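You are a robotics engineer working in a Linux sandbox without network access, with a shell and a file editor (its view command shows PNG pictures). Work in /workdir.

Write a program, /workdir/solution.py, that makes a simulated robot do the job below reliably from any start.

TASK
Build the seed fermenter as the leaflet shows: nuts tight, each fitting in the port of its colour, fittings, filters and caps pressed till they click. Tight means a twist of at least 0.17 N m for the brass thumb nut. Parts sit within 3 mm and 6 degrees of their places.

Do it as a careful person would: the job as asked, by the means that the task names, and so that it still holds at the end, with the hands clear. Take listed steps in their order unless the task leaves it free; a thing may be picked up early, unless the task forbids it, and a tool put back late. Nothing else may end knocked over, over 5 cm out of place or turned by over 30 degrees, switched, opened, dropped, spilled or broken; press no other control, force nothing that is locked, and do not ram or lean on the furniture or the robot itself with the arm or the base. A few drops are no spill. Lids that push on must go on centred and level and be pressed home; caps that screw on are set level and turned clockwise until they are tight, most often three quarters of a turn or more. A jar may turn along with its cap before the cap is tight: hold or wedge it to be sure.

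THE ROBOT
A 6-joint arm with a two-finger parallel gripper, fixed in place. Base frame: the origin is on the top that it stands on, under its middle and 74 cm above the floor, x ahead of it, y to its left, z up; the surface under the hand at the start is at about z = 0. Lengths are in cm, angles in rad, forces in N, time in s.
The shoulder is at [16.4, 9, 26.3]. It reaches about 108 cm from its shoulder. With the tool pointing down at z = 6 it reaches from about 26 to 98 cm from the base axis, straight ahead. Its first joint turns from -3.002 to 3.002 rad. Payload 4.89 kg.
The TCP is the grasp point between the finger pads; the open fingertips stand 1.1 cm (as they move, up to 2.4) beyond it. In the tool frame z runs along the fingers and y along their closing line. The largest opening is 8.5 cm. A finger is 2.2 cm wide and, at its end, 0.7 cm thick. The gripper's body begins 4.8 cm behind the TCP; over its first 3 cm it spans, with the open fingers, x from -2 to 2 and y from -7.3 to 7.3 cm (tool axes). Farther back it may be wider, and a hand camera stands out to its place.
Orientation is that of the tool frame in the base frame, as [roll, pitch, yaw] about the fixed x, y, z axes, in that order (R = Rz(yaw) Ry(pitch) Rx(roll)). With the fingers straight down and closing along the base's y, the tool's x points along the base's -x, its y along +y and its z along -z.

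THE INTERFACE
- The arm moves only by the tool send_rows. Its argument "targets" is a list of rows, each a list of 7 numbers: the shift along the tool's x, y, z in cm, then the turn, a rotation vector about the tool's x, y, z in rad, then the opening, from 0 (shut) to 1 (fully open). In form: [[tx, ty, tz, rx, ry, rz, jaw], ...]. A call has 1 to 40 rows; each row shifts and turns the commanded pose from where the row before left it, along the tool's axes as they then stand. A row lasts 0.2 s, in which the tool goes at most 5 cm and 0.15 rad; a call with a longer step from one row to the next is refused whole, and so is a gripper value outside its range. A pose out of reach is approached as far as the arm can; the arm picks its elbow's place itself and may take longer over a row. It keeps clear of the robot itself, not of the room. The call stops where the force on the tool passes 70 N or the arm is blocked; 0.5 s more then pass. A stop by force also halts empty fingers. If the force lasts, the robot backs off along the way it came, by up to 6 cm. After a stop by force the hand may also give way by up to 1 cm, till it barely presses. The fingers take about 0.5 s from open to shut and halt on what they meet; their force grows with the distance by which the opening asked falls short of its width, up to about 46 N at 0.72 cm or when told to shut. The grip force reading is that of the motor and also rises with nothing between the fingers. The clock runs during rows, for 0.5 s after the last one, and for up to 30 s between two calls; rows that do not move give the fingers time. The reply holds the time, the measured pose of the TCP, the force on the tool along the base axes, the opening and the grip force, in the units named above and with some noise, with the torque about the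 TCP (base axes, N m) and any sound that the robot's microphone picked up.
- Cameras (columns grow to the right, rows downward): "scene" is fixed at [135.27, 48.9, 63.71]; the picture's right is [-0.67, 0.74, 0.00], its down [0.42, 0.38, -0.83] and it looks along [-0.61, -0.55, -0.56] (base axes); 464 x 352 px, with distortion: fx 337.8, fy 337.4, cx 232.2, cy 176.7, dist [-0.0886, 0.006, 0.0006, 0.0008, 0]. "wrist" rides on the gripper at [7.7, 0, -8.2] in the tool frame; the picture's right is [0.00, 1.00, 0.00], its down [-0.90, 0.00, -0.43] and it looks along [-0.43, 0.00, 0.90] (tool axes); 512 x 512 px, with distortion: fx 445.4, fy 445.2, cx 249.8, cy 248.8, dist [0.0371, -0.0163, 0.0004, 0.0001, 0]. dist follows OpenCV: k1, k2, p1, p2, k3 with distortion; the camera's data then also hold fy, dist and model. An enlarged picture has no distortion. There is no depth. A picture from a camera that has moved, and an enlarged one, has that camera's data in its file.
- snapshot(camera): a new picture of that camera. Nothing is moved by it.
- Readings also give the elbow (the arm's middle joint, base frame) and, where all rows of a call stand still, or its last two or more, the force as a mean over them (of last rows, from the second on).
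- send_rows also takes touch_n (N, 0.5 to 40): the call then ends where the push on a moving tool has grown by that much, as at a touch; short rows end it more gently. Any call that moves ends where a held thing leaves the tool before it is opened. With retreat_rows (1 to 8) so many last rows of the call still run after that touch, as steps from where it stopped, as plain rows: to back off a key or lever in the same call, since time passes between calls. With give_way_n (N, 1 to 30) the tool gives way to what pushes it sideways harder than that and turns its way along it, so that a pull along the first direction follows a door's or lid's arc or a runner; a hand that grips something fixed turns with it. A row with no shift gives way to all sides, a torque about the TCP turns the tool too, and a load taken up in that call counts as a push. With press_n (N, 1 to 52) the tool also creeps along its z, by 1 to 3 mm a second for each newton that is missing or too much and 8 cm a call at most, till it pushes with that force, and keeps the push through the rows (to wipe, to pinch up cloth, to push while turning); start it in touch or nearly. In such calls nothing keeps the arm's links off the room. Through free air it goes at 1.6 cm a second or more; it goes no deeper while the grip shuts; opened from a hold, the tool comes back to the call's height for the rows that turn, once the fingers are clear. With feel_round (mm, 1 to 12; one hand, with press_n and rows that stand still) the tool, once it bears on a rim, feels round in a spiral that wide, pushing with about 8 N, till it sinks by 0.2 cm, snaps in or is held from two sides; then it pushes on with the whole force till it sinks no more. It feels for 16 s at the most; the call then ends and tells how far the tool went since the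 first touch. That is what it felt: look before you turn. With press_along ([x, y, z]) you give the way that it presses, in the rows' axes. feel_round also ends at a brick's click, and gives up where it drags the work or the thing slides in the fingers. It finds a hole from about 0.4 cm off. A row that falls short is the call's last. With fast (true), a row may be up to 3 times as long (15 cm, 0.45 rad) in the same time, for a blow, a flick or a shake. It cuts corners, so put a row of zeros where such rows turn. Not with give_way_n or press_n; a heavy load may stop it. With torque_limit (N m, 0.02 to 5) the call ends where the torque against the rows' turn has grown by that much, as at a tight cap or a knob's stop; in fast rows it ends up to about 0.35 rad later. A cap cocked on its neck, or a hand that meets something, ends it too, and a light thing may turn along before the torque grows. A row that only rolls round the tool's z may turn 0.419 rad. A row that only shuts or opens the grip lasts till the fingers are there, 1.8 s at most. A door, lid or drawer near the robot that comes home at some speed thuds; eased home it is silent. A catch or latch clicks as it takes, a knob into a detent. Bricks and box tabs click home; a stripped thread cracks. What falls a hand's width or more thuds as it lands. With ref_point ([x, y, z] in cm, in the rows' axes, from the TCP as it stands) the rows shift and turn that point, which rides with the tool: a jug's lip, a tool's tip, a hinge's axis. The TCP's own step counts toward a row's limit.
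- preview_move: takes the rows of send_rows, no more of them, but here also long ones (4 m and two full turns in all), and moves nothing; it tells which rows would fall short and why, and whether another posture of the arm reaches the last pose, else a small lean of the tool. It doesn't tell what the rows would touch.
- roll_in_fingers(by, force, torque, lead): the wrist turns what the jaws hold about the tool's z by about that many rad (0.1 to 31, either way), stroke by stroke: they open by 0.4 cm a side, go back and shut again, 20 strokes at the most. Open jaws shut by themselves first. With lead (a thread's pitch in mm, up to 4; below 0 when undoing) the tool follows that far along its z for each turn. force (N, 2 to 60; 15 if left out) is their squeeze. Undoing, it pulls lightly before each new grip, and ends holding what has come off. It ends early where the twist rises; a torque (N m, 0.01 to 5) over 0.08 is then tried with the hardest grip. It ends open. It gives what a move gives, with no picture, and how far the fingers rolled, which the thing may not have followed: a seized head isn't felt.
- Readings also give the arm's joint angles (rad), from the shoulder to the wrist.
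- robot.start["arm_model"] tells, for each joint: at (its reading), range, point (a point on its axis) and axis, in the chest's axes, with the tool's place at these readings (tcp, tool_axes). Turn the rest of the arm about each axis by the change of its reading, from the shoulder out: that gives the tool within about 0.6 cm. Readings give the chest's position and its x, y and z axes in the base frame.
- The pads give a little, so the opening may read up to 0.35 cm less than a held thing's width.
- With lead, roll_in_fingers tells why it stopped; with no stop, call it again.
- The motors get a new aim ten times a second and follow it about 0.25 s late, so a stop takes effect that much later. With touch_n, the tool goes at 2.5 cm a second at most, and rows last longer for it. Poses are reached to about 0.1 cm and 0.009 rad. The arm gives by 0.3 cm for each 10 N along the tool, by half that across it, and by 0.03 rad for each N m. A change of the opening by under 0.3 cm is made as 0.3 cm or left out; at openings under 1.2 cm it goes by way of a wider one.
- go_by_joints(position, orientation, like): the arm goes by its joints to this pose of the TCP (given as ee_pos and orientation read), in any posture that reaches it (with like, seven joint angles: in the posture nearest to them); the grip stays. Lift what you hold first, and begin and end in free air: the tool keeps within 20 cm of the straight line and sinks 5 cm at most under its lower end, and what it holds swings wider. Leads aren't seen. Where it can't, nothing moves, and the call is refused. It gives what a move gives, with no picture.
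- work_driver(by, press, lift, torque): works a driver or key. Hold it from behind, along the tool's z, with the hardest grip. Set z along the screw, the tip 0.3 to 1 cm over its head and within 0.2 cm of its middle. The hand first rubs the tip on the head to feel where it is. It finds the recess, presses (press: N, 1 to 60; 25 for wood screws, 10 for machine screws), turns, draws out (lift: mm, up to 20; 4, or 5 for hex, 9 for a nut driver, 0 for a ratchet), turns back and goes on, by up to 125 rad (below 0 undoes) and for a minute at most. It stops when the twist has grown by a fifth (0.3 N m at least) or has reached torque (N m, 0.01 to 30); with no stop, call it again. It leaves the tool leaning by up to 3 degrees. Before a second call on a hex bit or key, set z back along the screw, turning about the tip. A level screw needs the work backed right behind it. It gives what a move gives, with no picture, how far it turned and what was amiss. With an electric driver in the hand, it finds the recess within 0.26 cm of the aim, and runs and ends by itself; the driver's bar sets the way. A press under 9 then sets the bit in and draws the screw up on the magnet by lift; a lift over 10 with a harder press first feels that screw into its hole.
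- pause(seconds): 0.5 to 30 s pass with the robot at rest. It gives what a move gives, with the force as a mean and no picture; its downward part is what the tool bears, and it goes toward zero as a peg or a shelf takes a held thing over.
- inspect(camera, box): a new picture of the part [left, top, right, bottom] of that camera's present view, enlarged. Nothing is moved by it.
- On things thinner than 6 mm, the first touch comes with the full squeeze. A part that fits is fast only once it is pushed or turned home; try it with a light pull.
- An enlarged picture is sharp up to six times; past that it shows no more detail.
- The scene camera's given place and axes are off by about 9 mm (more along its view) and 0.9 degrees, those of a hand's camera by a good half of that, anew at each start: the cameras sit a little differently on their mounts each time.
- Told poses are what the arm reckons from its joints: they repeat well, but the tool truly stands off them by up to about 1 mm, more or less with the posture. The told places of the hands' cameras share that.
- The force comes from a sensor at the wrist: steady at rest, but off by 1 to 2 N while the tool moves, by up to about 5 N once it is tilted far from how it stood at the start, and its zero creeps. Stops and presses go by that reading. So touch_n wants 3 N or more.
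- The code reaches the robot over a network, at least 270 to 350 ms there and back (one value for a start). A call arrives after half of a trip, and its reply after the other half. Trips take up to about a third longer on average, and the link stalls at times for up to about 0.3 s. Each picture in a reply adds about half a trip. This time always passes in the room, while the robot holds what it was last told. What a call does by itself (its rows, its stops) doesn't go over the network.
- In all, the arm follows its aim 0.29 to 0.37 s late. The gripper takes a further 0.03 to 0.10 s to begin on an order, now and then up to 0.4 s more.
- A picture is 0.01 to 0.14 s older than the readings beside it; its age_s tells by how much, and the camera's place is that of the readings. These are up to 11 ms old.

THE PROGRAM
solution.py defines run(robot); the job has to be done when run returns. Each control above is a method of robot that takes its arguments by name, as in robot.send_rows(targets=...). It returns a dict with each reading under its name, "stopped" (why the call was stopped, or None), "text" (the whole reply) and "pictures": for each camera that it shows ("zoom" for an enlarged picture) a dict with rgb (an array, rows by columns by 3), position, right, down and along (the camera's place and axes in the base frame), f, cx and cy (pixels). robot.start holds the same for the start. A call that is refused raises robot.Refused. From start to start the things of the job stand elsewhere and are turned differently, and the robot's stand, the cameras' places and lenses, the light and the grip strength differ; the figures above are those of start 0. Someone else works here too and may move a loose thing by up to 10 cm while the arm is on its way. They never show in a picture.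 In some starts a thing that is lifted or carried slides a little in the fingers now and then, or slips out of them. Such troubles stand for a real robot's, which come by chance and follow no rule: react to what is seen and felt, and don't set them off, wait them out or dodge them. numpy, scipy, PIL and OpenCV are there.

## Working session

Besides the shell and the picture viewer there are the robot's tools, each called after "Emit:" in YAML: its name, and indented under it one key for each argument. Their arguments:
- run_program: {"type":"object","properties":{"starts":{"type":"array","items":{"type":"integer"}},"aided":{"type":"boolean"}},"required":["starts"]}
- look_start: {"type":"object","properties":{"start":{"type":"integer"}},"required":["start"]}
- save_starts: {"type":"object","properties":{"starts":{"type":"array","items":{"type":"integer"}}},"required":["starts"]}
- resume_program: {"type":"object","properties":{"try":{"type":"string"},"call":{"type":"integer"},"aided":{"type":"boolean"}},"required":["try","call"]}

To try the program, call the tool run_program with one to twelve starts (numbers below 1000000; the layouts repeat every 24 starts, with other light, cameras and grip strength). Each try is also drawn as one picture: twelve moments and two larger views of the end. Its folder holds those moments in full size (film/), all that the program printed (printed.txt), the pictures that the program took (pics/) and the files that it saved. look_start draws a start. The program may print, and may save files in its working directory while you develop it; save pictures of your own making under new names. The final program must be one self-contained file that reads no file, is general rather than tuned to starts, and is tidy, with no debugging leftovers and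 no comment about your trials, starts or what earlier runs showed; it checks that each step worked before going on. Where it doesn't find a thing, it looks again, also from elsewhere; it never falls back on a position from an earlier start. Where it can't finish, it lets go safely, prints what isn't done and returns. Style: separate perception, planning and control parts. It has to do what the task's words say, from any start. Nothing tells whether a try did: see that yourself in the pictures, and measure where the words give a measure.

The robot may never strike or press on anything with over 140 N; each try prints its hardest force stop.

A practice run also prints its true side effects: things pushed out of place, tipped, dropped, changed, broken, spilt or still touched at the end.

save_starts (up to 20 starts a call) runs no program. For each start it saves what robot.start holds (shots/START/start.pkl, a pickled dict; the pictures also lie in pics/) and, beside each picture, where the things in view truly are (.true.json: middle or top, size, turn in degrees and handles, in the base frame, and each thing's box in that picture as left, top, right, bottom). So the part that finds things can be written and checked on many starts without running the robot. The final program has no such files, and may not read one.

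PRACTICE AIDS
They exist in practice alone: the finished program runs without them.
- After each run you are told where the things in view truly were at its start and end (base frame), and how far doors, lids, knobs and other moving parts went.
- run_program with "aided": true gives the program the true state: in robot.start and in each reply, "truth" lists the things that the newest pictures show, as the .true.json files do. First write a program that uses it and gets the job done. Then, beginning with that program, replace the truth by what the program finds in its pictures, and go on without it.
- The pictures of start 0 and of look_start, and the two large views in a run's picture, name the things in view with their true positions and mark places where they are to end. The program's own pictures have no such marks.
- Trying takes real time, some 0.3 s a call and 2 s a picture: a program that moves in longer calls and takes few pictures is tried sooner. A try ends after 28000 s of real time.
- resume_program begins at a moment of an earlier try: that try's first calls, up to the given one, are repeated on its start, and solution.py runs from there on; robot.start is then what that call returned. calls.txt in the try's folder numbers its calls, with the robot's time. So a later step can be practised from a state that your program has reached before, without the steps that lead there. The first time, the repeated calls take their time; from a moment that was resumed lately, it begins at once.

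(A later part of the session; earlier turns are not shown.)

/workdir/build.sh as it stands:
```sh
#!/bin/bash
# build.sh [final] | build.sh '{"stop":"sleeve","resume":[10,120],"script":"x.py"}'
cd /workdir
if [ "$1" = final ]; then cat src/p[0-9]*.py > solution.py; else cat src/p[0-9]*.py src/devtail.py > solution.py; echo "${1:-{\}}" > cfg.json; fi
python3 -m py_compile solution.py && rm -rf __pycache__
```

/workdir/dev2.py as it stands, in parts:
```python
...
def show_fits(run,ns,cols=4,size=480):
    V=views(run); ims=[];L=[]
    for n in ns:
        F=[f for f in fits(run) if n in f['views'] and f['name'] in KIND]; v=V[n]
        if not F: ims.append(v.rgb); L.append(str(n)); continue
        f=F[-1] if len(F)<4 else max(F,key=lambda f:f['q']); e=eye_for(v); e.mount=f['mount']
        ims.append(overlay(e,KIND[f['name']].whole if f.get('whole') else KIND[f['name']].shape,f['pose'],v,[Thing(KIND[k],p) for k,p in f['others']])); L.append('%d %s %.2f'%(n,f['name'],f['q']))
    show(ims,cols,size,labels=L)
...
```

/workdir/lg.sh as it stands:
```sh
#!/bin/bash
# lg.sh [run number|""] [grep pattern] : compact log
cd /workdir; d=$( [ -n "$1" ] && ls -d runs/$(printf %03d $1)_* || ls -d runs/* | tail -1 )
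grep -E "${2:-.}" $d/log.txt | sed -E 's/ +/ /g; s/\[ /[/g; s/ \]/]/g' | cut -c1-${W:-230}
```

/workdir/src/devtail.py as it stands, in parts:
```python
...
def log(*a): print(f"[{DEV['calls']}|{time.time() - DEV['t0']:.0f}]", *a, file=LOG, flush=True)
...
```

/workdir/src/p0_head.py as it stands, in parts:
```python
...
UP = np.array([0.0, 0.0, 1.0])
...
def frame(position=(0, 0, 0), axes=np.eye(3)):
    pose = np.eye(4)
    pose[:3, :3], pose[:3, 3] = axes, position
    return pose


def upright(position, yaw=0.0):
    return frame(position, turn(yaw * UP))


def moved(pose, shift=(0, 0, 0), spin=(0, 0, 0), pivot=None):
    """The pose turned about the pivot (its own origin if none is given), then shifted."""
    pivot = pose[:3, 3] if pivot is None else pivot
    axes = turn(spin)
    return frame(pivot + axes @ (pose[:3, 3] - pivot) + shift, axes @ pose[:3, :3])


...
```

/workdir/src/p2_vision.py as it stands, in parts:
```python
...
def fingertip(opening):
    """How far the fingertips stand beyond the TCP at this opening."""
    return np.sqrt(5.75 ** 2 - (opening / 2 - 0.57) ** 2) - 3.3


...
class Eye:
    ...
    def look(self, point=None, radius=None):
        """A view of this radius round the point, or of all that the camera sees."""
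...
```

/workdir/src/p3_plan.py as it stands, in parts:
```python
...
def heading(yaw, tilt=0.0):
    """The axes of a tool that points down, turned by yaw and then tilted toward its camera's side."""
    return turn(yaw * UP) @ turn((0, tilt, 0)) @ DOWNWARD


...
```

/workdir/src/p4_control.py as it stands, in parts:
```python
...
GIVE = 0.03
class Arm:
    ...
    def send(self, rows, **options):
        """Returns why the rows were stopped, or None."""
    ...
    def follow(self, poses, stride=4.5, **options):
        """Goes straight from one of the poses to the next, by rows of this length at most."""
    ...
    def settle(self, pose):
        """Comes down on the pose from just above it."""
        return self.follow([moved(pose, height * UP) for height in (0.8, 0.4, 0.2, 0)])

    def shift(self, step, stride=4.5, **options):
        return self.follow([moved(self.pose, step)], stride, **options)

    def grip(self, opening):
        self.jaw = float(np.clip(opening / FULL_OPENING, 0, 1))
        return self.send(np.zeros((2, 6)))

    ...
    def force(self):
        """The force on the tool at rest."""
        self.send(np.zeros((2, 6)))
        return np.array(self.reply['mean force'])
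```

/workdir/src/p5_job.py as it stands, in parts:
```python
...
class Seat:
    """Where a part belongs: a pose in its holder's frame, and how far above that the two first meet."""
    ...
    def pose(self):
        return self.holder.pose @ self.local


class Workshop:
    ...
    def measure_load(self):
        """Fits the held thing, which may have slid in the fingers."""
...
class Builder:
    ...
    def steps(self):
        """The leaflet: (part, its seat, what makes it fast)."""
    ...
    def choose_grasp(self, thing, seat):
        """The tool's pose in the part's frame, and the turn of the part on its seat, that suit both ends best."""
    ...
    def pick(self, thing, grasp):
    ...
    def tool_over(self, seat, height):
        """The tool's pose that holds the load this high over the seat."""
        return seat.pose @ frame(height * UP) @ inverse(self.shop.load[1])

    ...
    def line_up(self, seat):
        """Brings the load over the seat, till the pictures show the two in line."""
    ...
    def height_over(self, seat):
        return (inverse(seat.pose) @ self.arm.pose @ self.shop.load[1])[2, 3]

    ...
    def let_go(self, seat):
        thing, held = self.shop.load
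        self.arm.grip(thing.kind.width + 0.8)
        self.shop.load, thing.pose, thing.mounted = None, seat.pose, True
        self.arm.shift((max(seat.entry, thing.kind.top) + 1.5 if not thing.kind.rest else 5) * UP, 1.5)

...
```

```bash
cd /workdir && W=200 ./lg.sh 19 | head -70
```

```text
[229|26] == CHECKPOINT blanking bung real 26s t 334.8
[229|27] grasp blanking bung yaw 165 tilt 0 spin -75 0.7s
[232|30] fit blanking bung [232] q 0.77 d [-0.021 0.002 -0.062 0. 0. 0.] at [60.911 -22.948 9.121 0. 0. 0.]
[234|32] send_rows 7 [0.01 0.05 2.4] {'touch_n': 6} -> z 12.20 F [0.9, 0.3, -0.3] T [-0.05, 0.13, 0.01] o 3.04 g 0.0 
[235|33] fit blanking bung [235] q 0.75 d [0.003 0.006 0.04 0. 0. 0.] at [60.914 -22.943 9.161 0. 0. 0.]
[235|33] fit blanking bung [232, 235] q 0.75 d [0.007 -0.004 -0.004 0. 0. 0.] at [60.921 -22.947 9.158 0. 0. 0.]
[238|37] fit blanking bung [238] q 0.73 d [-0.048 -0.027 -0.037 -0.035 0.021 -0.] at [60.863 -22.971 11.83 0.023 -0.019 0.001]
[240|43] fit blanking bung [240] q 0.83 d [0.005 -0.013 -0.014 0.214 -0.029 -0.001] at [70.727 1.887 18.14 -0.065 0.265 96.807]
[242|46] fit head plate [242] q 0.76 d [0.007 -0.01 -0.008 0. 0. -0.023] at [72.099 -1.432 12.84 0. 0. 172.004]
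[242|46] fit head plate [241, 242] q 0.86 d [0.004 -0.012 -0.012 0. 0. -0.029] at [72.103 -1.445 12.828 0. 0. 171.975]
[244|52] fit blanking bung [244] q 0.87 d [0. -0.013 -0.016 0.04 0.01 -0.] at [70.762 1.767 15.829 0.243 -0.118 97.303]
[245|61] send_rows 13 [0.03 0.04 1.8] {'touch_n': 6} -> z 17.85 F [1.3, 0.4, -1.3] T [-0.07, 0.2, 0.01] o 1.68 g 45.8 stopped in row 12: the force on the tool changed by as much as was ask 
[246|65] send_rows 3 [0. 0. 0.15] {'touch_n': 40} -> z 17.71 F [1.4, 0.3, -1.5] T [0.0, 0.2, 0.0] o 1.68 g 46.1 
[247|69] send_rows 3 [0. 0. 0.15] {'touch_n': 40} -> z 17.69 F [0.9, 0.4, 2.4] T [-0.04, 0.2, 0.0] o 1.68 g 45.8 
[248|73] send_rows 3 [0. 0. 0.15] {'touch_n': 40} -> z 17.64 F [0.3, 0.5, 4.8] T [-0.03, 0.22, 0.02] o 1.68 g 45.7 
[249|79] send_rows 3 [0. 0. 0.15] {'touch_n': 40} -> z 17.59 F [-0.5, 0.6, 6.8] T [-0.03, 0.22, 0.01] o 1.68 g 46.0 
[250|85] send_rows 3 [0. 0. 0.15] {'touch_n': 40} -> z 17.55 F [-1.1, 0.6, 8.9] T [-0.02, 0.26, 0.01] o 1.68 g 45.1 
[251|91] send_rows 3 [0. 0. 0.15] {'touch_n': 40} -> z 17.50 F [-2.1, 0.8, 11.3] T [-0.04, 0.26, 0.0] o 1.68 g 45.8 
[252|97] send_rows 3 [0. 0. 0.15] {'touch_n': 40} -> z 17.44 F [-2.5, 0.9, 13.4] T [-0.04, 0.31, 0.01] o 1.68 g 45.5 
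[253|103] send_rows 3 [0. 0. 0.15] {'touch_n': 40} -> z 17.06 F [0.6, -1.0, 8.1] T [-0.06, 0.16, 0.0] o 1.68 g 46.0 ['heard: snap']
[254|105] fit blanking bung [254] q 0.65 d [0.007 0.009 -0.004 0.415 -0.057 -0.003] at [70.827 1.76 13.914 -0.237 0.004 97.193]
[258|114] fit blanking bung [258] q 0.78 d [0.009 0. -0.175 0. 0. 0.] at [70.803 1.801 13.853 0. 0. 96.975]
[258|114] == CHECKPOINT acidity probe real 114s t 377.3
[258|115] grasp acidity probe yaw -150 tilt 0 spin -110 0.4s
[261|118] fit acidity probe [261] q 0.89 d [-0.02 -0.027 0.013 0. 0. 0.] at [39.328 -18.934 9.196 0. 0. 0.]
[263|120] send_rows 9 [-0.02 -0.03 3.39] {'touch_n': 6} -> z 12.77 F [0.9, 0.5, 0.1] T [-0.08, 0.16, 0.01] o 2.92 g 0.1 
[264|121] fit acidity probe [264] q 0.83 d [-0.023 -0.013 0.002 0. 0. 0.] at [39.305 -18.947 9.199 0. 0. 0.]
[264|121] fit acidity probe [261, 264] q 0.82 d [0.03 0.016 0.036 0. 0. 0.] at [39.335 -18.931 9.234 0. 0. 0.]
[267|126] fit acidity probe [267] q 0.53 d [0.03 0.018 -0.005 0.351 -0.615 -0.003] at [39.362 -18.893 18.85 -0.34 0.606 -0.024]
[269|130] fit acidity probe [269] q 0.59 d [0.003 -0.018 -0.011 -0.069 -0.059 0.001] at [73.462 -4.697 25.134 0.001 0. 62.016]
[271|132] fit head plate [271] q 0.87 d [0.035 0.085 0.009 0. 0. 0.052] at [72.138 -1.36 12.838 0. 0. 172.027]
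[271|132] fit head plate [270, 271] q 0.81 d [0.012 0.002 0.04 0. 0. 0.118] at [72.15 -1.358 12.878 0. 0. 172.145]
[273|134] fit acidity probe [273] q 0.64 d [-0.001 -0.009 -0.009 -0.004 0.003 -0.] at [73.432 -4.596 22.755 0.008 -0.023 61.985]
[274|138] send_rows 8 [0.02 0.04 1.58] {'touch_n': 8} -> z 24.79 F [0.9, 0.7, -0.4] T [-0.05, 0.13, 0.01] o 1.68 g 45.9 
[275|144] send_rows 15 [0.14 0.03 5.64] {'touch_n': 10} -> z 19.15 F [0.5, 0.5, 0.0] T [-0.09, 0.08, 0.0] o 1.68 g 45.5 
[276|153] send_rows 11 [0.03 0.04 1.5] {'touch_n': 6} -> z 17.75 F [0.8, 0.0, 2.9] T [-0.02, 0.16, 0.02] o 1.68 g 45.9 
[277|157] send_rows 3 [0. 0. 0.15] {'touch_n': 40} -> z 17.74 F [-0.4, 0.1, 7.2] T [0.03, 0.24, 0.01] o 1.68 g 45.1 
[278|162] send_rows 3 [0. 0. 0.15] {'touch_n': 40} -> z 17.74 F [-1.2, 0.5, 9.5] T [0.01, 0.25, 0.01] o 1.68 g 46.5 
[279|169] send_rows 3 [0. 0. 0.15] {'touch_n': 40} -> z 17.73 F [-2.5, 0.6, 13.8] T [0.05, 0.29, 0.01] o 1.68 g 46.1 
[280|175] send_rows 3 [0. 0. 0.15] {'touch_n': 40} -> z 17.72 F [-3.2, 0.7, 15.6] T [0.04, 0.3, 0.01] o 1.68 g 46.2 
[281|182] send_rows 3 [0. 0. 0.15] {'touch_n': 40} -> z 17.62 F [-5.3, -0.1, 16.4] T [0.14, 0.11, 0.01] o 1.68 g 45.6 ['heard: snap']
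[282|184] fit acidity probe [282] q 0.36 d [-0.005 -0.016 0.002 -0.048 0.004 0.] at [73.487 -4.677 14.05 -0.071 0.04 61.96]
[282|184] fit acidity probe [282] q 0.37 d [-0.006 -0.035 -0.026 0.018 0.02 -0.] at [73.486 -4.696 14.022 -0.137 0.024 61.96]
[286|194] fit acidity probe [286] q 0.71 d [0.02 -0.007 0.068 0. 0. 0.] at [73.489 -4.607 14.145 0. 0. 62.145]
[286|194] == CHECKPOINT oxygen probe real 194s t 425.1
[286|194] grasp oxygen probe yaw -170 tilt 0 spin -155 0.4s
[289|198] fit oxygen probe [289] q 0.91 d [-0.025 0.058 0.029 0. 0. 0.] at [56.64 -22.158 9.212 0. 0. 0.]
[291|200] send_rows 9 [0. -0.07 3.45] {'touch_n': 6} -> z 12.75 F [1.1, 0.0, 0.3] T [0.01, 0.18, 0.0] o 2.92 g 0.0 
[292|201] fit oxygen probe [292] q 0.82 d [0.002 -0.017 0.011 0. 0. 0.] at [56.642 -22.175 9.224 0. 0. 0.]
[292|201] fit oxygen probe [289, 292] q 0.84 d [-0.011 0.005 -0.017 0. 0. 0.] at [56.631 -22.17 9.207 0. 0. 0.]
[295|206] fit oxygen probe [295] q 0.53 d [0.001 -0.008 -0.012 -0.003 -0.097 0.001] at [56.611 -22.175 18.795 -0.012 0.092 0.38]
[297|210] fit oxygen probe [297] q 0.54 d [0.002 -0.006 -0.007 0.01 -0.091 0.] at [70.086 -4.105 25.144 -0.104 0.173 17.05]
[299|212] fit head plate [299] q 0.83 d [0.005 -0.027 -0.013 0. 0. 0.069] at [72.155 -1.385 12.865 0. 0. 172.214]
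[299|212] fit head plate [298, 299] q 0.86 d [0.002 -0.012 0.026 0. 0. 0.112] at [72.157 -1.398 12.891 0. 0. 172.325]
[301|215] fit oxygen probe [301] q 0.54 d [-0.005 -0.002 -0.004 -0.04 0.079 -0.] at [70.05 -4.192 22.831 -0.04 0.094 17.044]
[302|218] send_rows 9 [-0.01 -0.04 1.64] {'touch_n': 8} -> z 24.79 F [1.0, 0.3, -0.3] T [0.02, 0.09, 0.0] o 1.68 g 45.6 
[303|227] send_rows 15 [0.03 -0.03 5.62] {'touch_n': 10} -> z 19.09 F [1.0, 0.2, -1.4] T [-0.05, 0.17, 0.01] o 1.68 g 46.1 
[304|235] send_rows 10 [0.02 0.02 1.42] {'touch_n': 6} -> z 17.75 F [0.3, -0.1, 1.1] T [0.03, 0.13, 0.01] o 1.68 g 45.4 
[305|239] send_rows 3 [0. 0. 0.15] {'touch_n': 40} -> z 17.75 F [-0.3, 0.1, 4.8] T [0.03, 0.17, 0.01] o 1.68 g 45.5 
[306|242] send_rows 3 [0. 0. 0.15] {'touch_n': 40} -> z 17.75 F [-0.9, 0.2, 7.1] T [0.04, 0.22, 0.01] o 1.68 g 45.2 
[307|247] send_rows 3 [0. 0. 0.15] {'touch_n': 40} -> z 17.74 F [-2.3, 0.6, 11.6] T [0.03, 0.25, 0.0] o 1.68 g 46.2 
[308|252] send_rows 3 [0. 0. 0.15] {'touch_n': 40} -> z 17.74 F [-2.9, 0.6, 13.9] T [0.06, 0.28, 0.01] o 1.68 g 45.7 
[309|258] send_rows 3 [0. 0. 0.15] {'touch_n': 40} -> z 17.74 F [-3.7, 0.6, 15.9] T [0.1, 0.27, 0.01] o 1.68 g 45.3 
[310|264] send_rows 3 [0. 0. 0.15] {'touch_n': 40} -> z 17.73 F [-5.0, 0.8, 20.6] T [0.11, 0.31, 0.01] o 1.68 g 46.2 
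[311|270] send_rows 3 [0. 0. 0.15] {'touch_n': 40} -> z 17.73 F [-5.6, 1.2, 23.0] T [0.08, 0.32, 0.01] o 1.68 g 46.0 
[312|275] send_rows 3 [0. 0. 0.15] {'touch_n': 40} -> z 17.72 F [-6.8, 1.4, 27.3] T [0.1, 0.4, 0.01] o 1.68 g 45.9 
[313|280] send_rows 3 [0. 0. 0.15] {'touch_n': 40} -> z 17.63 F [-7.9, 0.8, 27.2] T [0.15, 0.36, 0.01] o 1.68 g 45.6 ['heard: snap']
[314|281] fit oxygen probe [314] q 0.37 d [-0.003 -0.003 0.003 -0.027 0.035 -0.] at [69.995 -4.24 14.061 -0.041 -0.004 17.053]
[314|282] fit oxygen probe [314] q 0.38 d [-0.009 -0.006 -0.009 -0.015 -0.022 0.] at [69.989 -4.243 14.049 -0.053 0.053 17.053]
[318|290] fit oxygen probe [318] q 0.79 d [0.011 -0.036 0.053 0. 0. 0.] at [70.029 -4.204 14.143 0. 0. 17.325]
```

```bash
cd /workdir && W=175 ./lg.sh 19 | tail -n +71 | grep -vE "send_rows 3 .*g [0-9.]+ $" | grep -E "CHECK|grasp|snap|TROUBLE|END|stopped|touch_n': (6|8|10)|\[[0-9]+\] q" | grep -v "head plate" | cut -c1-175 | awk '!/touch_n.: 6. -> z (1[23]|[0-9])\./' 
```

```text
[318|290] == CHECKPOINT temperature sensor real 290s t 478.5
[318|290] grasp temperature sensor yaw 170 tilt 0 spin -140 0.4s
[321|294] fit temperature sensor [321] q 0.91 d [-0.021 0.023 0.017 0. 0. 0.] at [43.655 -19.718 9.2 0. 0. 0.]
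[324|297] fit temperature sensor [324] q 0.83 d [-0.016 -0.009 0.009 0. 0. 0.] at [43.639 -19.726 9.209 0. 0. 0.]
[327|302] fit temperature sensor [327] q 0.75 d [-0.03 -0.016 -0.02 -0.032 -0.071 -0.] at [43.614 -19.699 18.583 0.047 0.08 -0.495]
[329|306] fit temperature sensor [329] q 0.74 d [-0.009 -0.008 -0.015 0.001 -0.059 -0.] at [75.544 -1.699 24.972 -0.133 -0.013 32.71]
[333|310] fit temperature sensor [333] q 0.75 d [-0.009 -0.002 -0.017 0.031 -0.041 -0.] at [75.607 -1.925 22.486 -0.175 0.018 32.201]
[334|312] send_rows 8 [0.05 0. 1.51] {'touch_n': 8} -> z 24.22 F [1.3, 0.4, -0.5] T [-0.06, 0.2, 0.02] o 1.68 g 45.6 
[335|315] send_rows 14 [0.07 -0.02 5.44] {'touch_n': 10} -> z 18.73 F [0.7, 0.1, -0.1] T [-0.02, 0.11, 0.0] o 1.68 g 45.7 
[336|320] send_rows 10 [-0.03 0.01 1.45] {'touch_n': 6} -> z 18.23 F [0.3, 0.0, -0.7] T [-0.05, 0.16, 0.01] o 1.68 g 45.6 stopped in row 7: the force on the tool changed by as
[349|382] send_rows 3 [0. 0. 0.15] {'touch_n': 40} -> z 17.23 F [-7.2, 0.7, 20.2] T [0.02, 0.21, 0.02] o 1.68 g 45.2 ['heard: snap']
[350|384] fit temperature sensor [350] q 0.37 d [-0. 0. -0.007 0.085 -0.213 -0.] at [75.592 -1.931 14.023 -0.052 0.197 31.843]
[350|384] fit temperature sensor [350] q 0.39 d [-0.029 -0.011 -0.063 0.203 -0.505 -0.] at [75.563 -1.943 13.968 -0.17 0.489 31.842]
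[354|393] fit temperature sensor [354] q 0.82 d [-0.009 0.01 0.037 0. 0. 0.] at [75.644 -1.905 14.11 0. 0. 32.138]
[354|393] == CHECKPOINT air sparger real 393s t 537.6
[354|394] grasp air sparger yaw 160 tilt 0 spin -130 0.3s
[357|397] fit air sparger [357] q 0.86 d [-0.05 0.003 -0.021 0. 0. 0.] at [34.974 -18.085 9.162 0. 0. 0.]
[360|400] fit air sparger [360] q 0.83 d [-0.004 -0.001 0.02 0. 0. 0.] at [34.969 -18.086 9.182 0. 0. 0.]
[363|406] fit air sparger [363] q 0.81 d [-0.007 -0.01 -0.034 -0.154 -0.263 -0.] at [34.886 -18.047 18.942 0.155 0.248 -0.001]
[365|411] fit air sparger [365] q 0.65 d [-0.022 -0.001 -0.004 0.092 0.029 -0.] at [68.676 -0.865 25.259 -0.132 0.014 42.154]
[369|415] fit air sparger [369] q 0.61 d [-0.015 -0.005 -0.005 0.015 -0.026 -0.] at [68.701 -0.995 22.955 -0.134 0.035 42.17]
[370|417] send_rows 8 [0.04 -0.02 1.59] {'touch_n': 8} -> z 25.96 F [0.9, 0.6, -0.4] T [-0.08, 0.16, 0.01] o 1.68 g 46.0 
[371|420] send_rows 15 [0.03 -0.06 5.79] {'touch_n': 10} -> z 20.17 F [1.0, 0.4, -0.4] T [-0.05, 0.16, 0.01] o 1.68 g 45.5 
[372|425] send_rows 11 [-0.01 0.01 1.5] {'touch_n': 6} -> z 19.79 F [-0.1, 0.1, -1.0] T [-0.03, 0.13, 0.0] o 1.68 g 46.1 stopped in row 6: the force on the tool changed by as 
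[386|498] send_rows 3 [0. 0. 0.15] {'touch_n': 40} -> z 18.78 F [-6.5, -1.4, 22.7] T [-0.01, 0.29, 0.01] o 1.68 g 46.0 ['heard: snap']
[387|500] fit air sparger [387] q 0.25 d [0.072 0.027 -0.002 0.294 -0.691 0.001] at [68.752 -0.95 14.173 -0.325 1.085 42.165]
[387|500] fit air sparger [387] q 0.34 d [-0.033 -0.017 -0.222 -0.359 0.962 -0.002] at [68.647 -0.994 13.953 0.328 -0.568 42.164]
[391|511] fit air sparger [391] q 0.77 d [-0.008 -0.005 -0.039 0. 0. 0.] at [68.709 -0.978 14.024 0. 0. 42.143]
[391|511] == CHECKPOINT sample pipe real 511s t 599.5
[391|511] grasp sample pipe yaw 175 tilt 0 spin -145 0.4s
[394|514] fit sample pipe [394] q 0.84 d [-0.039 0.018 0.018 0. 0. 0.] at [52.298 -21.37 9.201 0. 0. 0.]
[397|518] fit sample pipe [397] q 0.81 d [0.001 0.001 -0.02 0. 0. 0.] at [52.299 -21.369 9.181 0. 0. 0.]
[400|523] fit sample pipe [400] q 0.71 d [-0.005 -0.031 -0.012 -0.147 -0.236 0.] at [52.224 -21.362 18.956 0.165 0.225 -0.002]
[402|527] fit sample pipe [402] q 0.69 d [-0.015 -0.009 -0.022 -0.015 -0.042 0.] at [74.356 1.301 25.34 0.093 0.199 26.966]
[406|532] fit sample pipe [406] q 0.67 d [-0.008 -0.003 -0.019 0.027 -0.081 0.] at [74.323 1.365 22.923 0.064 0.271 27.466]
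[407|534] send_rows 8 [0.01 0.05 1.59] {'touch_n': 8} -> z 24.95 F [0.5, 0.2, -0.1] T [-0.02, 0.08, 0.01] o 1.68 g 45.6 
[408|538] send_rows 15 [0.05 -0.05 5.77] {'touch_n': 10} -> z 19.18 F [0.8, 0.2, -0.2] T [-0.03, 0.14, 0.0] o 1.68 g 45.4 
[409|542] send_rows 11 [0.07 -0.01 1.5] {'touch_n': 6} -> z 18.63 F [0.2, -0.2, -0.4] T [-0.02, 0.14, 0.02] o 1.68 g 45.9 stopped in row 7: the force on the tool changed by as
[424|619] fit sample pipe [424] q 0.38 d [-0.012 -0.003 -0.019 -0.029 0.131 -0.] at [74.296 1.3 14.088 0.104 -0.048 27.151]
[424|619] fit sample pipe [424] q 0.23 d [0.559 0.22 0.162 3.147 -7.848 0.004] at [74.867 1.523 14.268 -3.072 7.932 27.148]
[428|630] fit sample pipe [428] q 0.84 d [-0.006 0.006 0.086 0. 0. 0.] at [74.324 1.336 14.123 0. 0. 27.213]
[428|630] == CHECKPOINT condenser real 630s t 660.3
[428|631] grasp condenser yaw 170 tilt 0 spin -140 0.4s
[431|634] fit condenser [431] q 0.70 d [0.014 -0.005 0.071 0. 0. 0.] at [48.021 -20.576 9.254 0. 0. 0.]
[434|638] fit condenser [434] q 0.85 d [-0.048 0.049 -0.016 0. 0. 0.] at [47.973 -20.527 9.237 0. 0. 0.]
[437|641] fit condenser [437] q 0.75 d [-0.02 -0.024 -0.02 0.081 -0.069 0.] at [47.946 -20.567 11.941 -0.081 0.065 0.026]
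[439|646] fit condenser [439] q 0.83 d [0.017 -0.011 -0.009 0.029 -0.199 -0.001] at [72.15 -1.42 20.372 -0.069 0.237 32.445]
[443|650] fit condenser [443] q 0.83 d [-0.004 -0.009 -0.001 -0.098 0.034 0.] at [72.175 -1.459 18.026 0.361 -0.184 31.941]
[444|656] send_rows 12 [-0.03 0.02 1.79] {'touch_n': 6} -> z 20.87 F [0.0, 0.0, 3.0] T [-0.01, 0.09, 0.01] o 2.2 g 46.3 
[449|676] send_rows 3 [0. 0. 0.15] {'touch_n': 40} -> z 20.75 F [-5.1, 0.8, 16.2] T [-0.01, 0.24, 0.01] o 2.2 g 45.6 ['heard: snap']
[450|677] fit condenser [450] q 0.84 d [-0.002 -0.001 -0.007 0.007 -0.084 -0.] at [72.175 -1.445 16.244 0.054 0.223 31.952]
[454|688] fit condenser [454] q 0.80 d [-0.006 0.005 0.031 0. 0. 0.] at [72.165 -1.45 16.266 0. 0. 32.147]
[454|688] == CHECKPOINT sample cap real 688s t 700.9
[454|688] grasp sample cap yaw -140 tilt 0 spin -35 0.4s
[457|691] fit sample cap [457] q 0.86 d [-0.001 -0.11 -0.002 0. 0. 0.] at [54.016 11.991 0.031 0. 0. 0.]
[460|694] fit sample cap [460] q 0.84 d [0. 0.023 0.054 0. 0. 0.] at [54.016 12.014 0.085 0. 0. 0.]
[463|698] fit sample cap [463] q 0.76 d [0.039 -0. -0.009 0.707 -0.826 0.004] at [54.071 12.042 2.643 -0.711 0.864 0.026]
[465|702] fit sample cap [465] q 0.73 d [0.023 0.009 0.017 0.324 -0.5 -0.] at [74.3 1.138 21.104 -0.507 0.448 -7.975]
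[469|707] fit sample cap [469] q 0.79 d [0.03 0.015 0.022 0.28 -0.444 0.001] at [74.376 1.343 18.704 -0.459 0.505 -7.984]
[470|715] send_rows 12 [0.03 0. 1.66] {'touch_n': 6} -> z 20.26 F [1.1, 0.3, 1.9] T [0.01, 0.15, 0.0] o 1.36 g 45.9 stopped in row 12: the force on the tool changed by as much
[475|740] send_rows 3 [0. 0. 0.15] {'touch_n': 40} -> z 20.10 F [0.7, 1.9, 12.8] T [0.07, 0.07, 0.0] o 1.36 g 45.6 ['heard: snap']
[476|741] fit sample cap [476] q 0.82 d [0.035 0.022 0.031 0.266 -0.417 0.005] at [74.475 1.336 17.406 -0.265 1.038 -7.947]
[480|751] fit sample cap [480] q 0.59 d [-0.007 0.008 0.257 0. 0. 0.] at [74.321 1.313 17.302 0. 0. -7.844]
[480|751] == CHECKPOINT inlet filter real 751s t 739.3
[480|752] grasp inlet filter yaw -150 tilt 0 spin -55 0.5s
[483|755] fit inlet filter [483] q 0.94 d [-0.021 -0.085 -0.033 0. 0. 0.] at [56.992 7.055 0. 0. 0. 0.]
[486|758] fit inlet filter [486] q 0.90 d [0.014 0.011 0. 0. 0. 0.] at [57.005 7.066 0.001 0. 0. 0.]
[489|761] fit inlet filter [489] q 0.88 d [0.014 -0.016 -0. -0.085 0.163 -0.001] at [56.96 7.026 2.453 0.084 -0.183 -0.01]
[491|764] fit inlet filter [491] q 0.85 d [-0.002 -0.001 -0. -0.022 0.08 -0.001] at [68.667 -1.053 22.114 0.067 -0.057 -12.822]
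[495|768] fit inlet filter [495] q 0.85 d [-0.004 -0.001 -0.004 -0.012 0.041 -0.] at [68.724 -0.934 19.71 0.069 -0.094 -12.809]
[496|771] send_rows 11 [-0.03 0.03 1.64] {'touch_n': 6} -> z 22.15 F [0.4, -0.4, 0.7] T [0.04, 0.11, 0.0] o 2.56 g 46.0 stopped in row 9: the force on the tool changed by as m
[511|829] fit inlet filter [511] q 0.74 d [-0.104 -0.041 0.031 -0.851 2.737 -0.023] at [68.663 -1.032 18.109 0.947 -2.566 -12.809]
[515|838] fit inlet filter [515] q 0.94 d [-0.016 -0.032 0.162 0. 0. 0.] at [68.698 -1.004 18.233 0. 0. -12.777]
[515|838] == CHECKPOINT exhaust filter real 838s t 792.2
[515|838] grasp exhaust filter yaw -165 tilt 0 spin -30 0.4s
[518|841] fit exhaust filter [518] q 0.79 d [-0.02 -0.026 0.019 0. 0. 0.] at [49.488 3.262 0.052 0. 0. 0.]
[521|844] fit exhaust filter [521] q 0.83 d [-0.016 0.018 -0.007 0. 0. 0.] at [49.471 3.28 0.045 0. 0. 0.]
[524|847] fit exhaust filter [524] q 0.78 d [-0.016 -0.029 -0.039 0.002 -0.036 -0.] at [49.446 3.245 2.521 -0.008 -0.016 -0.008]
[526|850] fit exhaust filter [526] q 0.78 d [-0.01 -0.005 0.001 -0.09 0.257 -0.] at [72.218 -1.284 24.9 0.261 0.11 2.074]
[530|854] fit exhaust filter [530] q 0.77 d [-0.002 -0.001 -0.001 -0.015 0.034 0.] at [72.175 -1.434 22.464 -0.104 -0.234 2.577]
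[531|857] send_rows 12 [-0.01 0.02 1.65] {'touch_n': 6} -> z 24.80 F [0.2, -0.1, 0.4] T [-0.01, 0.09, 0.0] o 3.32 g 45.5 stopped in row 10: the force on the tool changed by as
[546|912] fit exhaust filter [546] q 0.76 d [-0.002 0. 0.003 -0.031 0.103 0.] at [72.169 -1.47 21.021 0.024 -0.106 2.087]
[550|921] fit exhaust filter [550] q 0.79 d [0. 0.002 0.223 0. 0. 0.] at [72.189 -1.446 21.036 0. 0. 2.163]
[550|921] == CHECKPOINT end real 921s t 845.0
[550|921] END real 921s
```

View /workdir/runs/019_start0/film.png

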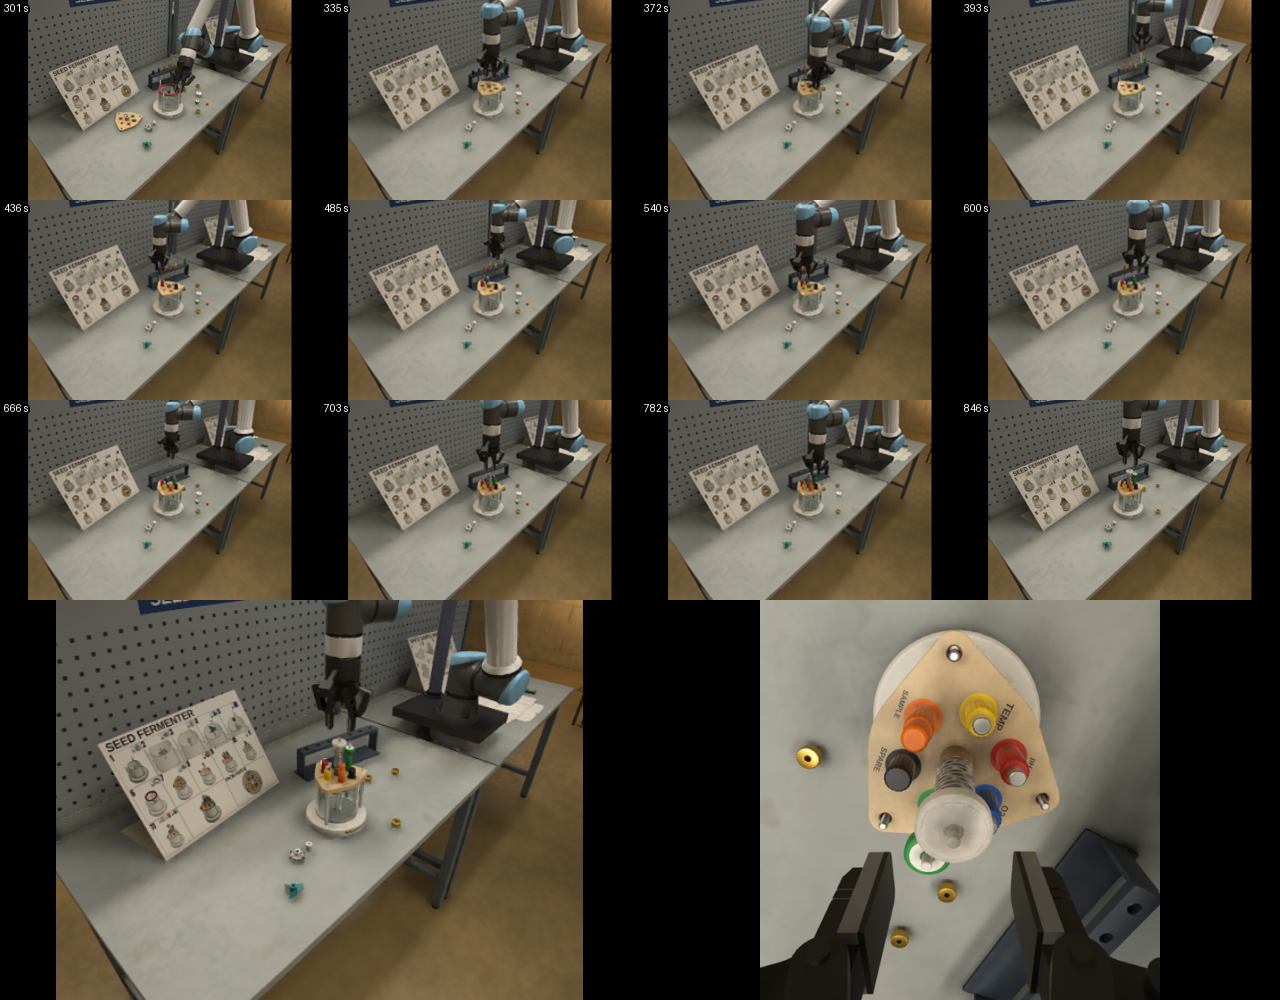

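```bash
cd /workdir && W=150 ./lg.sh 19 "^\[(37[2-9]|38[0-6]|409|41[0-9]|42[0-3]|47[0-5]|49[6-9]|50[0-9]|510|53[1-9]|54[0-5])\|" | sed -E "s/send_rows 3 \[0. 0. 0.15\] \{'touch_n': 40\} ->//; s/ o [0-9.]+ g [0-9.]+//"; python3 -c "
from dev2 import *
show_fits(19,[267,295,327,363,400,437,480,511,515,546,550,258],4,400)"
```

```text
[372|425] send_rows 11 [-0.01 0.01 1.5] {'touch_n': 6} -> z 19.79 F [-0.1, 0.1, -1.0] T [-0.03, 0.13, 0.0] stopped in row 6: the force o
[373|430]  z 19.71 F [-2.3, -1.9, 0.4] T [-0.08, 0.21, 0.01] 
[374|435]  z 19.58 F [-2.0, -2.0, 0.2] T [-0.1, 0.23, 0.0] 
[375|440]  z 19.40 F [-2.3, -1.6, 0.3] T [-0.16, 0.18, 0.01] 
[376|445]  z 19.27 F [-2.2, -2.1, 0.4] T [-0.1, 0.24, 0.01] 
[377|451]  z 19.11 F [-2.6, -2.1, 0.8] T [-0.1, 0.19, 0.0] 
[378|456]  z 18.96 F [-0.9, -0.8, 0.0] T [-0.04, 0.14, 0.01] 
[379|461]  z 18.92 F [-2.9, -2.1, 2.6] T [-0.07, 0.21, 0.0] 
[380|466]  z 18.91 F [-4.2, -1.6, 6.8] T [-0.11, 0.26, 0.01] 
[381|471]  z 18.91 F [-3.1, -0.3, 8.7] T [0.01, 0.22, 0.0] 
[382|477]  z 18.90 F [-5.1, -1.3, 11.2] T [-0.04, 0.32, 0.0] 
[383|482]  z 18.90 F [-6.4, -1.1, 15.7] T [-0.04, 0.34, 0.0] 
[384|487]  z 18.89 F [-5.4, 0.4, 17.7] T [0.01, 0.33, 0.01] 
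[385|493]  z 18.88 F [-6.5, 0.5, 22.0] T [0.03, 0.41, 0.01] 
[386|498]  z 18.78 F [-6.5, -1.4, 22.7] T [-0.01, 0.29, 0.01] ['heard: snap']
[409|542] send_rows 11 [0.07 -0.01 1.5] {'touch_n': 6} -> z 18.63 F [0.2, -0.2, -0.4] T [-0.02, 0.14, 0.02] stopped in row 7: the force 
[410|547]  z 18.56 F [-2.4, -2.0, 0.4] T [-0.1, 0.28, 0.01] 
[411|553]  z 18.42 F [-2.7, -2.2, 0.5] T [-0.07, 0.27, 0.01] 
[412|558]  z 18.31 F [-2.8, -2.1, 0.9] T [-0.09, 0.29, 0.01] 
[413|564]  z 18.14 F [-2.6, -2.1, 0.9] T [-0.08, 0.3, 0.01] 
[414|569]  z 17.98 F [-2.7, -1.7, 1.0] T [-0.14, 0.25, 0.01] 
[415|575]  z 17.84 F [-2.0, -2.5, 0.4] T [-0.05, 0.25, 0.0] 
[416|580]  z 17.76 F [-2.2, -1.9, 1.5] T [-0.1, 0.26, 0.0] 
[417|585]  z 17.75 F [-3.5, -1.9, 6.1] T [-0.08, 0.29, 0.01] 
[418|590]  z 17.74 F [-4.2, -1.9, 7.9] T [-0.07, 0.31, 0.01] 
[419|595]  z 17.74 F [-5.7, -1.6, 12.5] T [-0.07, 0.33, 0.0] 
[420|600]  z 17.74 F [-6.1, -1.6, 14.5] T [-0.05, 0.38, 0.01] 
[421|606]  z 17.73 F [-7.6, -1.3, 19.0] T [-0.08, 0.39, 0.0] 
[422|611]  z 17.73 F [-8.4, -1.3, 20.9] T [-0.06, 0.4, 0.0] 
[423|616]  z 17.73 F [-8.7, -1.3, 23.1] T [-0.05, 0.47, 0.01] 
[470|715] send_rows 12 [0.03 0. 1.66] {'touch_n': 6} -> z 20.26 F [1.1, 0.3, 1.9] T [0.01, 0.15, 0.0] stopped in row 12: the force on th
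[471|719] send_rows 3 [0.01 0. 0.15] {'touch_n': 40} -> z 20.25 F [1.2, 1.1, 4.4] T [0.01, 0.12, 0.0] 
[472|724] send_rows 3 [0.01 0. 0.15] {'touch_n': 40} -> z 20.24 F [0.8, 1.3, 6.7] T [-0.02, 0.15, 0.01] 
[473|730] send_rows 3 [0.01 0. 0.15] {'touch_n': 40} -> z 20.23 F [1.5, 0.8, 8.3] T [0.02, 0.13, 0.0] 
[474|734]  z 20.21 F [1.3, 0.5, 12.5] T [0.02, 0.18, 0.0] 
[475|740]  z 20.10 F [0.7, 1.9, 12.8] T [0.07, 0.07, 0.0] ['heard: snap']
[496|771] send_rows 11 [-0.03 0.03 1.64] {'touch_n': 6} -> z 22.15 F [0.4, -0.4, 0.7] T [0.04, 0.11, 0.0] stopped in row 9: the force on
[497|775]  z 22.14 F [0.1, -0.6, 2.8] T [0.05, 0.12, 0.0] 
[498|779]  z 22.13 F [-1.3, 0.0, 7.4] T [0.02, 0.13, 0.0] 
[499|784]  z 22.12 F [-1.6, 0.3, 9.7] T [0.03, 0.19, 0.0] 
[500|789]  z 22.12 F [-3.0, 0.5, 14.1] T [0.04, 0.21, 0.0] 
[501|793]  z 22.12 F [-3.2, 0.7, 16.2] T [0.02, 0.28, 0.0] 
[502|798]  z 22.11 F [-4.5, 0.8, 20.6] T [0.06, 0.32, -0.01] 
[503|802]  z 22.11 F [-5.3, 0.8, 22.8] T [0.07, 0.32, 0.0] 
[504|807]  z 22.10 F [-5.8, 1.0, 25.1] T [0.07, 0.34, 0.0] 
[505|810]  z 22.09 F [-6.3, 1.4, 29.0] T [0.07, 0.4, -0.01] 
[506|815]  z 21.33 F [-3.1, 0.7, 15.8] T [0.01, 0.0, 0.0] 
[507|819]  z 21.33 F [-4.2, 1.1, 19.3] T [-0.02, 0.1, 0.0] 
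[508|822]  z 21.32 F [-5.5, 1.2, 23.6] T [-0.01, 0.13, 0.01] 
[509|825]  z 21.32 F [-6.2, 1.5, 25.7] T [-0.02, 0.13, 0.0] 
[510|828]  z 21.31 F [-7.3, 1.5, 30.0] T [0.02, 0.18, 0.01] 
[531|857] send_rows 12 [-0.01 0.02 1.65] {'touch_n': 6} -> z 24.80 F [0.2, -0.1, 0.4] T [-0.01, 0.09, 0.0] stopped in row 10: the force 
[532|861]  z 24.72 F [0.5, 0.0, 0.2] T [0.0, 0.09, 0.02] 
[533|863]  z 24.60 F [0.4, 0.2, 0.3] T [-0.03, 0.07, 0.01] 
[534|866]  z 24.40 F [0.4, 0.2, 0.1] T [-0.02, 0.08, 0.01] 
[535|870]  z 24.29 F [0.3, 0.0, -0.1] T [0.02, 0.07, 0.01] 
[536|874]  z 24.22 F [0.5, 0.0, 2.7] T [-0.01, 0.11, 0.01] 
[537|878]  z 24.22 F [0.0, 0.1, 4.6] T [0.0, 0.14, 0.02] 
[538|882]  z 24.22 F [-1.5, 0.3, 8.7] T [0.02, 0.15, 0.01] 
[539|886]  z 24.21 F [-2.1, 0.5, 11.2] T [0.02, 0.18, 0.02] 
[540|891]  z 24.21 F [-3.3, 0.8, 15.4] T [0.0, 0.2, 0.01] 
[541|895]  z 24.21 F [-3.8, 0.7, 17.5] T [0.03, 0.23, 0.01] 
[542|900]  z 24.21 F [-5.0, 1.2, 21.8] T [0.01, 0.26, 0.02] 
[543|904]  z 24.20 F [-5.3, 1.3, 23.7] T [0.01, 0.34, 0.01] 
[544|907]  z 24.20 F [-6.4, 1.1, 27.9] T [0.07, 0.36, 0.01] 
[545|911]  z 24.20 F [-7.1, 1.5, 30.0] T [0.04, 0.38, 0.02] 
```

View /workdir/v/a.png

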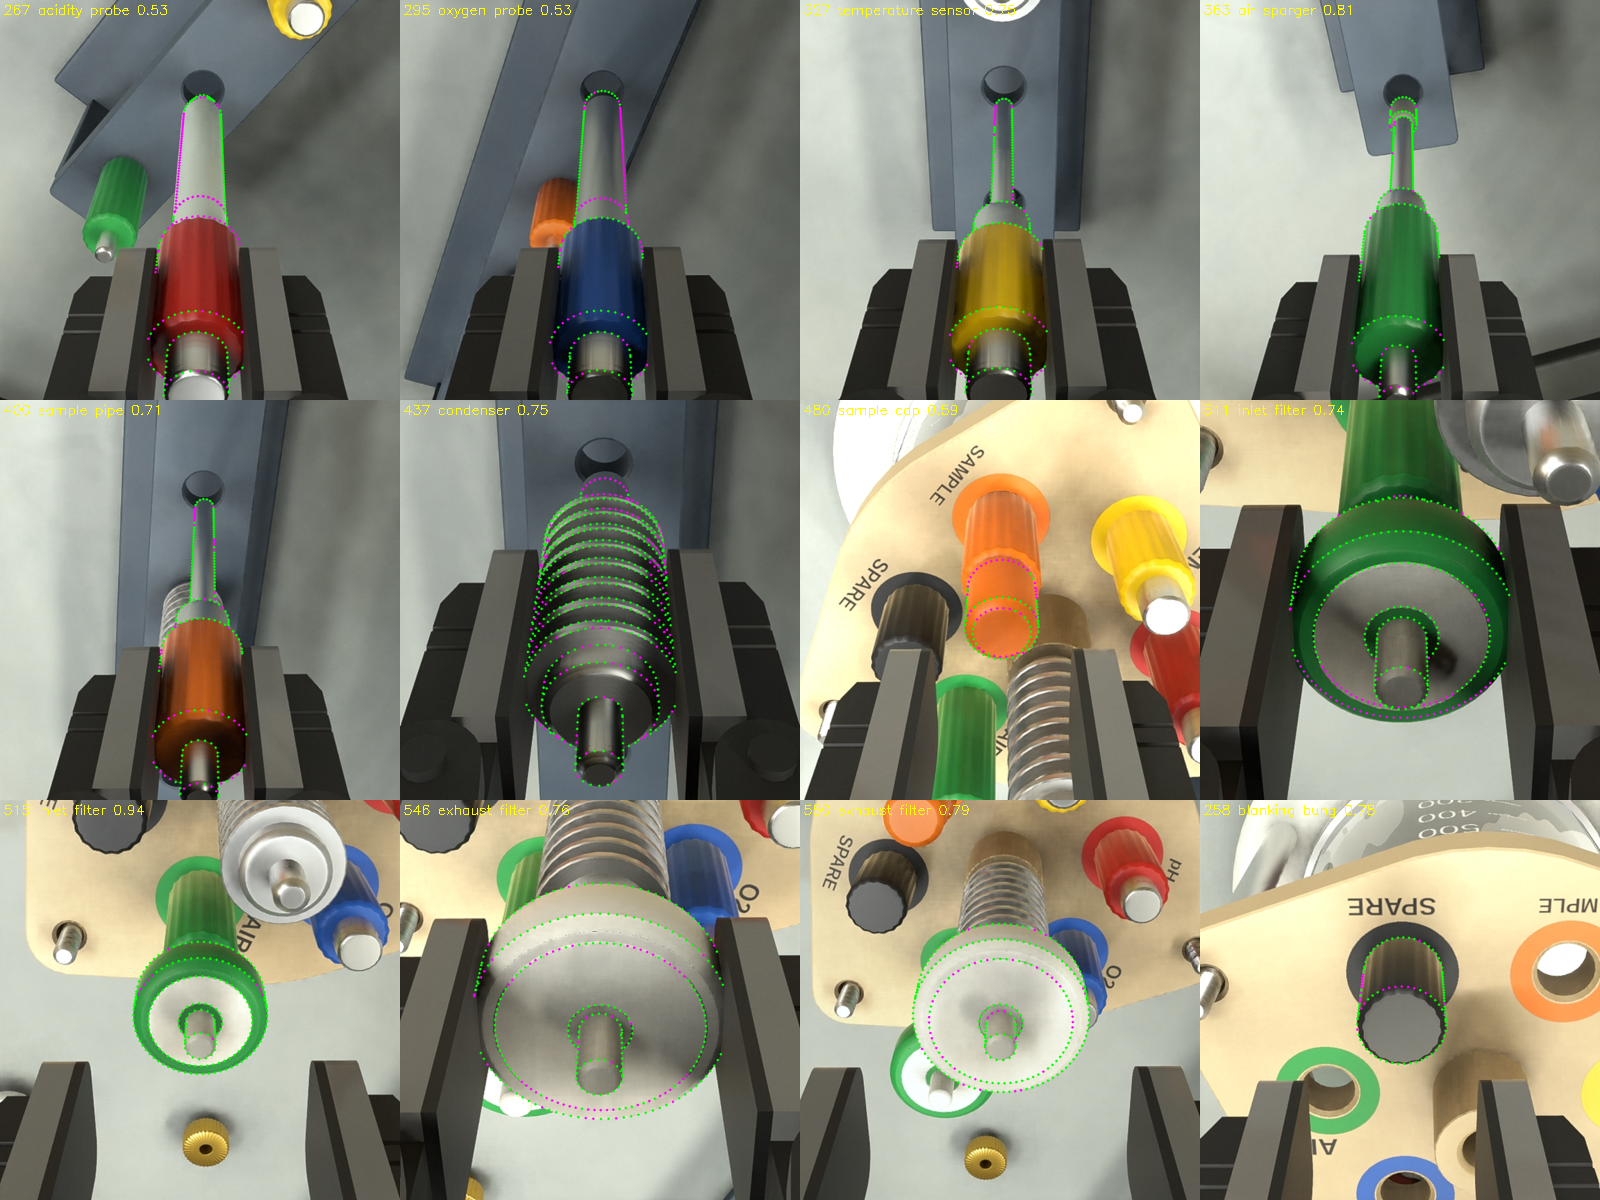

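```bash
cd /workdir
cat > x1.py <<'E'
shop, arm, eye = job.shop, job.arm, job.eye
S = job.steps()
thing, seat, _ = S[3]
g, spin = job.choose_grasp(thing, seat)
seat = Seat(seat.holder, seat.local @ upright((0, 0, 0), spin), seat.entry)
job.pick(thing, g)
job.line_up(seat)
for off in ((0.12, 0, 0), (0, 0.22, 0), (-0.2, -0.2, 0)):
    arm.settle(moved(job.tool_over(seat, seat.entry + 0.6), off))
    arm.follow([moved(job.tool_over(seat, 0), off)], 0.15, touch_n=5)
    log('height', job.height_over(seat))
    arm.send(np.zeros((2, 6)), press_n=8, feel_round=3, press_along=[float(v) for v in -arm.pose[2, :3]])
    log(arm.reply['text'].split('chest axes')[1][55:], 'height', job.height_over(seat), arm.reply['t'])
    shop.measure_load()
    if off[0] >= 0: arm.shift(1.8 * UP, 0.5)
job.let_go(seat)
arm.grip(0)
log('opening', arm.opening)
top = seat.pose @ frame((0, 0, thing.kind.top + fingertip(0.0)), heading(0))
top = frame(top[:3, 3], arm.pose[:3, :3])
arm.settle(moved(top, 0.4 * UP))
zero = arm.force()
arm.follow([moved(top, -0.4 * UP)], 0.15, touch_n=4)
log('touch at', (arm.pose - top)[:3, 3])
for k in range(9):
    push = np.array(arm.reply['force']) - zero
    if push[2] > 48: break
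    arm.shift(GIVE * push * [0.5, 0.5, 0] - 0.25 * UP)
    log('push', push, (arm.pose - top)[:3, 3])
arm.shift(6 * UP)
eye.look()
E
./build.sh '{"script":"x1.py","resume":[14,160],"all":1}'
```

```text
(no output)
```

Emit:
resume_program:
  try: "014_start0"
  call: 160

```text
start 0: the program ran to its end; ended at 309 s after 48 calls; force stops 0; side effects: none; picture: runs/020_start0/film.png
truly, at the start (base frame, cm): fermenter vessel middle [72.0, -1.3, 7.5], turned 172.0 degrees; steel turbine middle [92.5, 2.4, 1.2], turned 173.0 degrees; white spacer sleeve middle [85.9, 1.9, 1.0], turned -148.0 degrees; teal impeller middle [97.8, 8.9, 1.2], turned 157.0 degrees; red seal ring middle [110.8, -2.2, 0.6], turned -161.0 degrees; beige head plate middle [93.1, -10.7, 1.7], turned -179.0 degrees; purple spindle cap middle [97.9, 0.1, 0.7], turned -149.0 degrees; brass thumb nut middle [63.8, 12.2, 0.9], turned -179.0 degrees; brass thumb nut middle [50.7, -6.5, 0.9], turned -173.0 degrees; brass thumb nut middle [41.4, -2.5, 0.9], turned -144.0 degrees; red acidity probe middle [39.3, -18.7, 7.1], turned 169.0 degrees; blue oxygen probe middle [56.6, -22.0, 7.1], turned 169.0 degrees; yellow temperature sensor middle [43.6, -19.5, 7.0], turned 169.0 degrees; green air sparger middle [34.9, -17.9, 7.5], turned 169.0 degrees; orange sample pipe middle [52.2, -21.2, 7.0], turned 169.0 degrees; black blanking bung middle [60.9, -22.8, 9.8], turned 169.0 degrees
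truly, at the end (base frame, cm):
```

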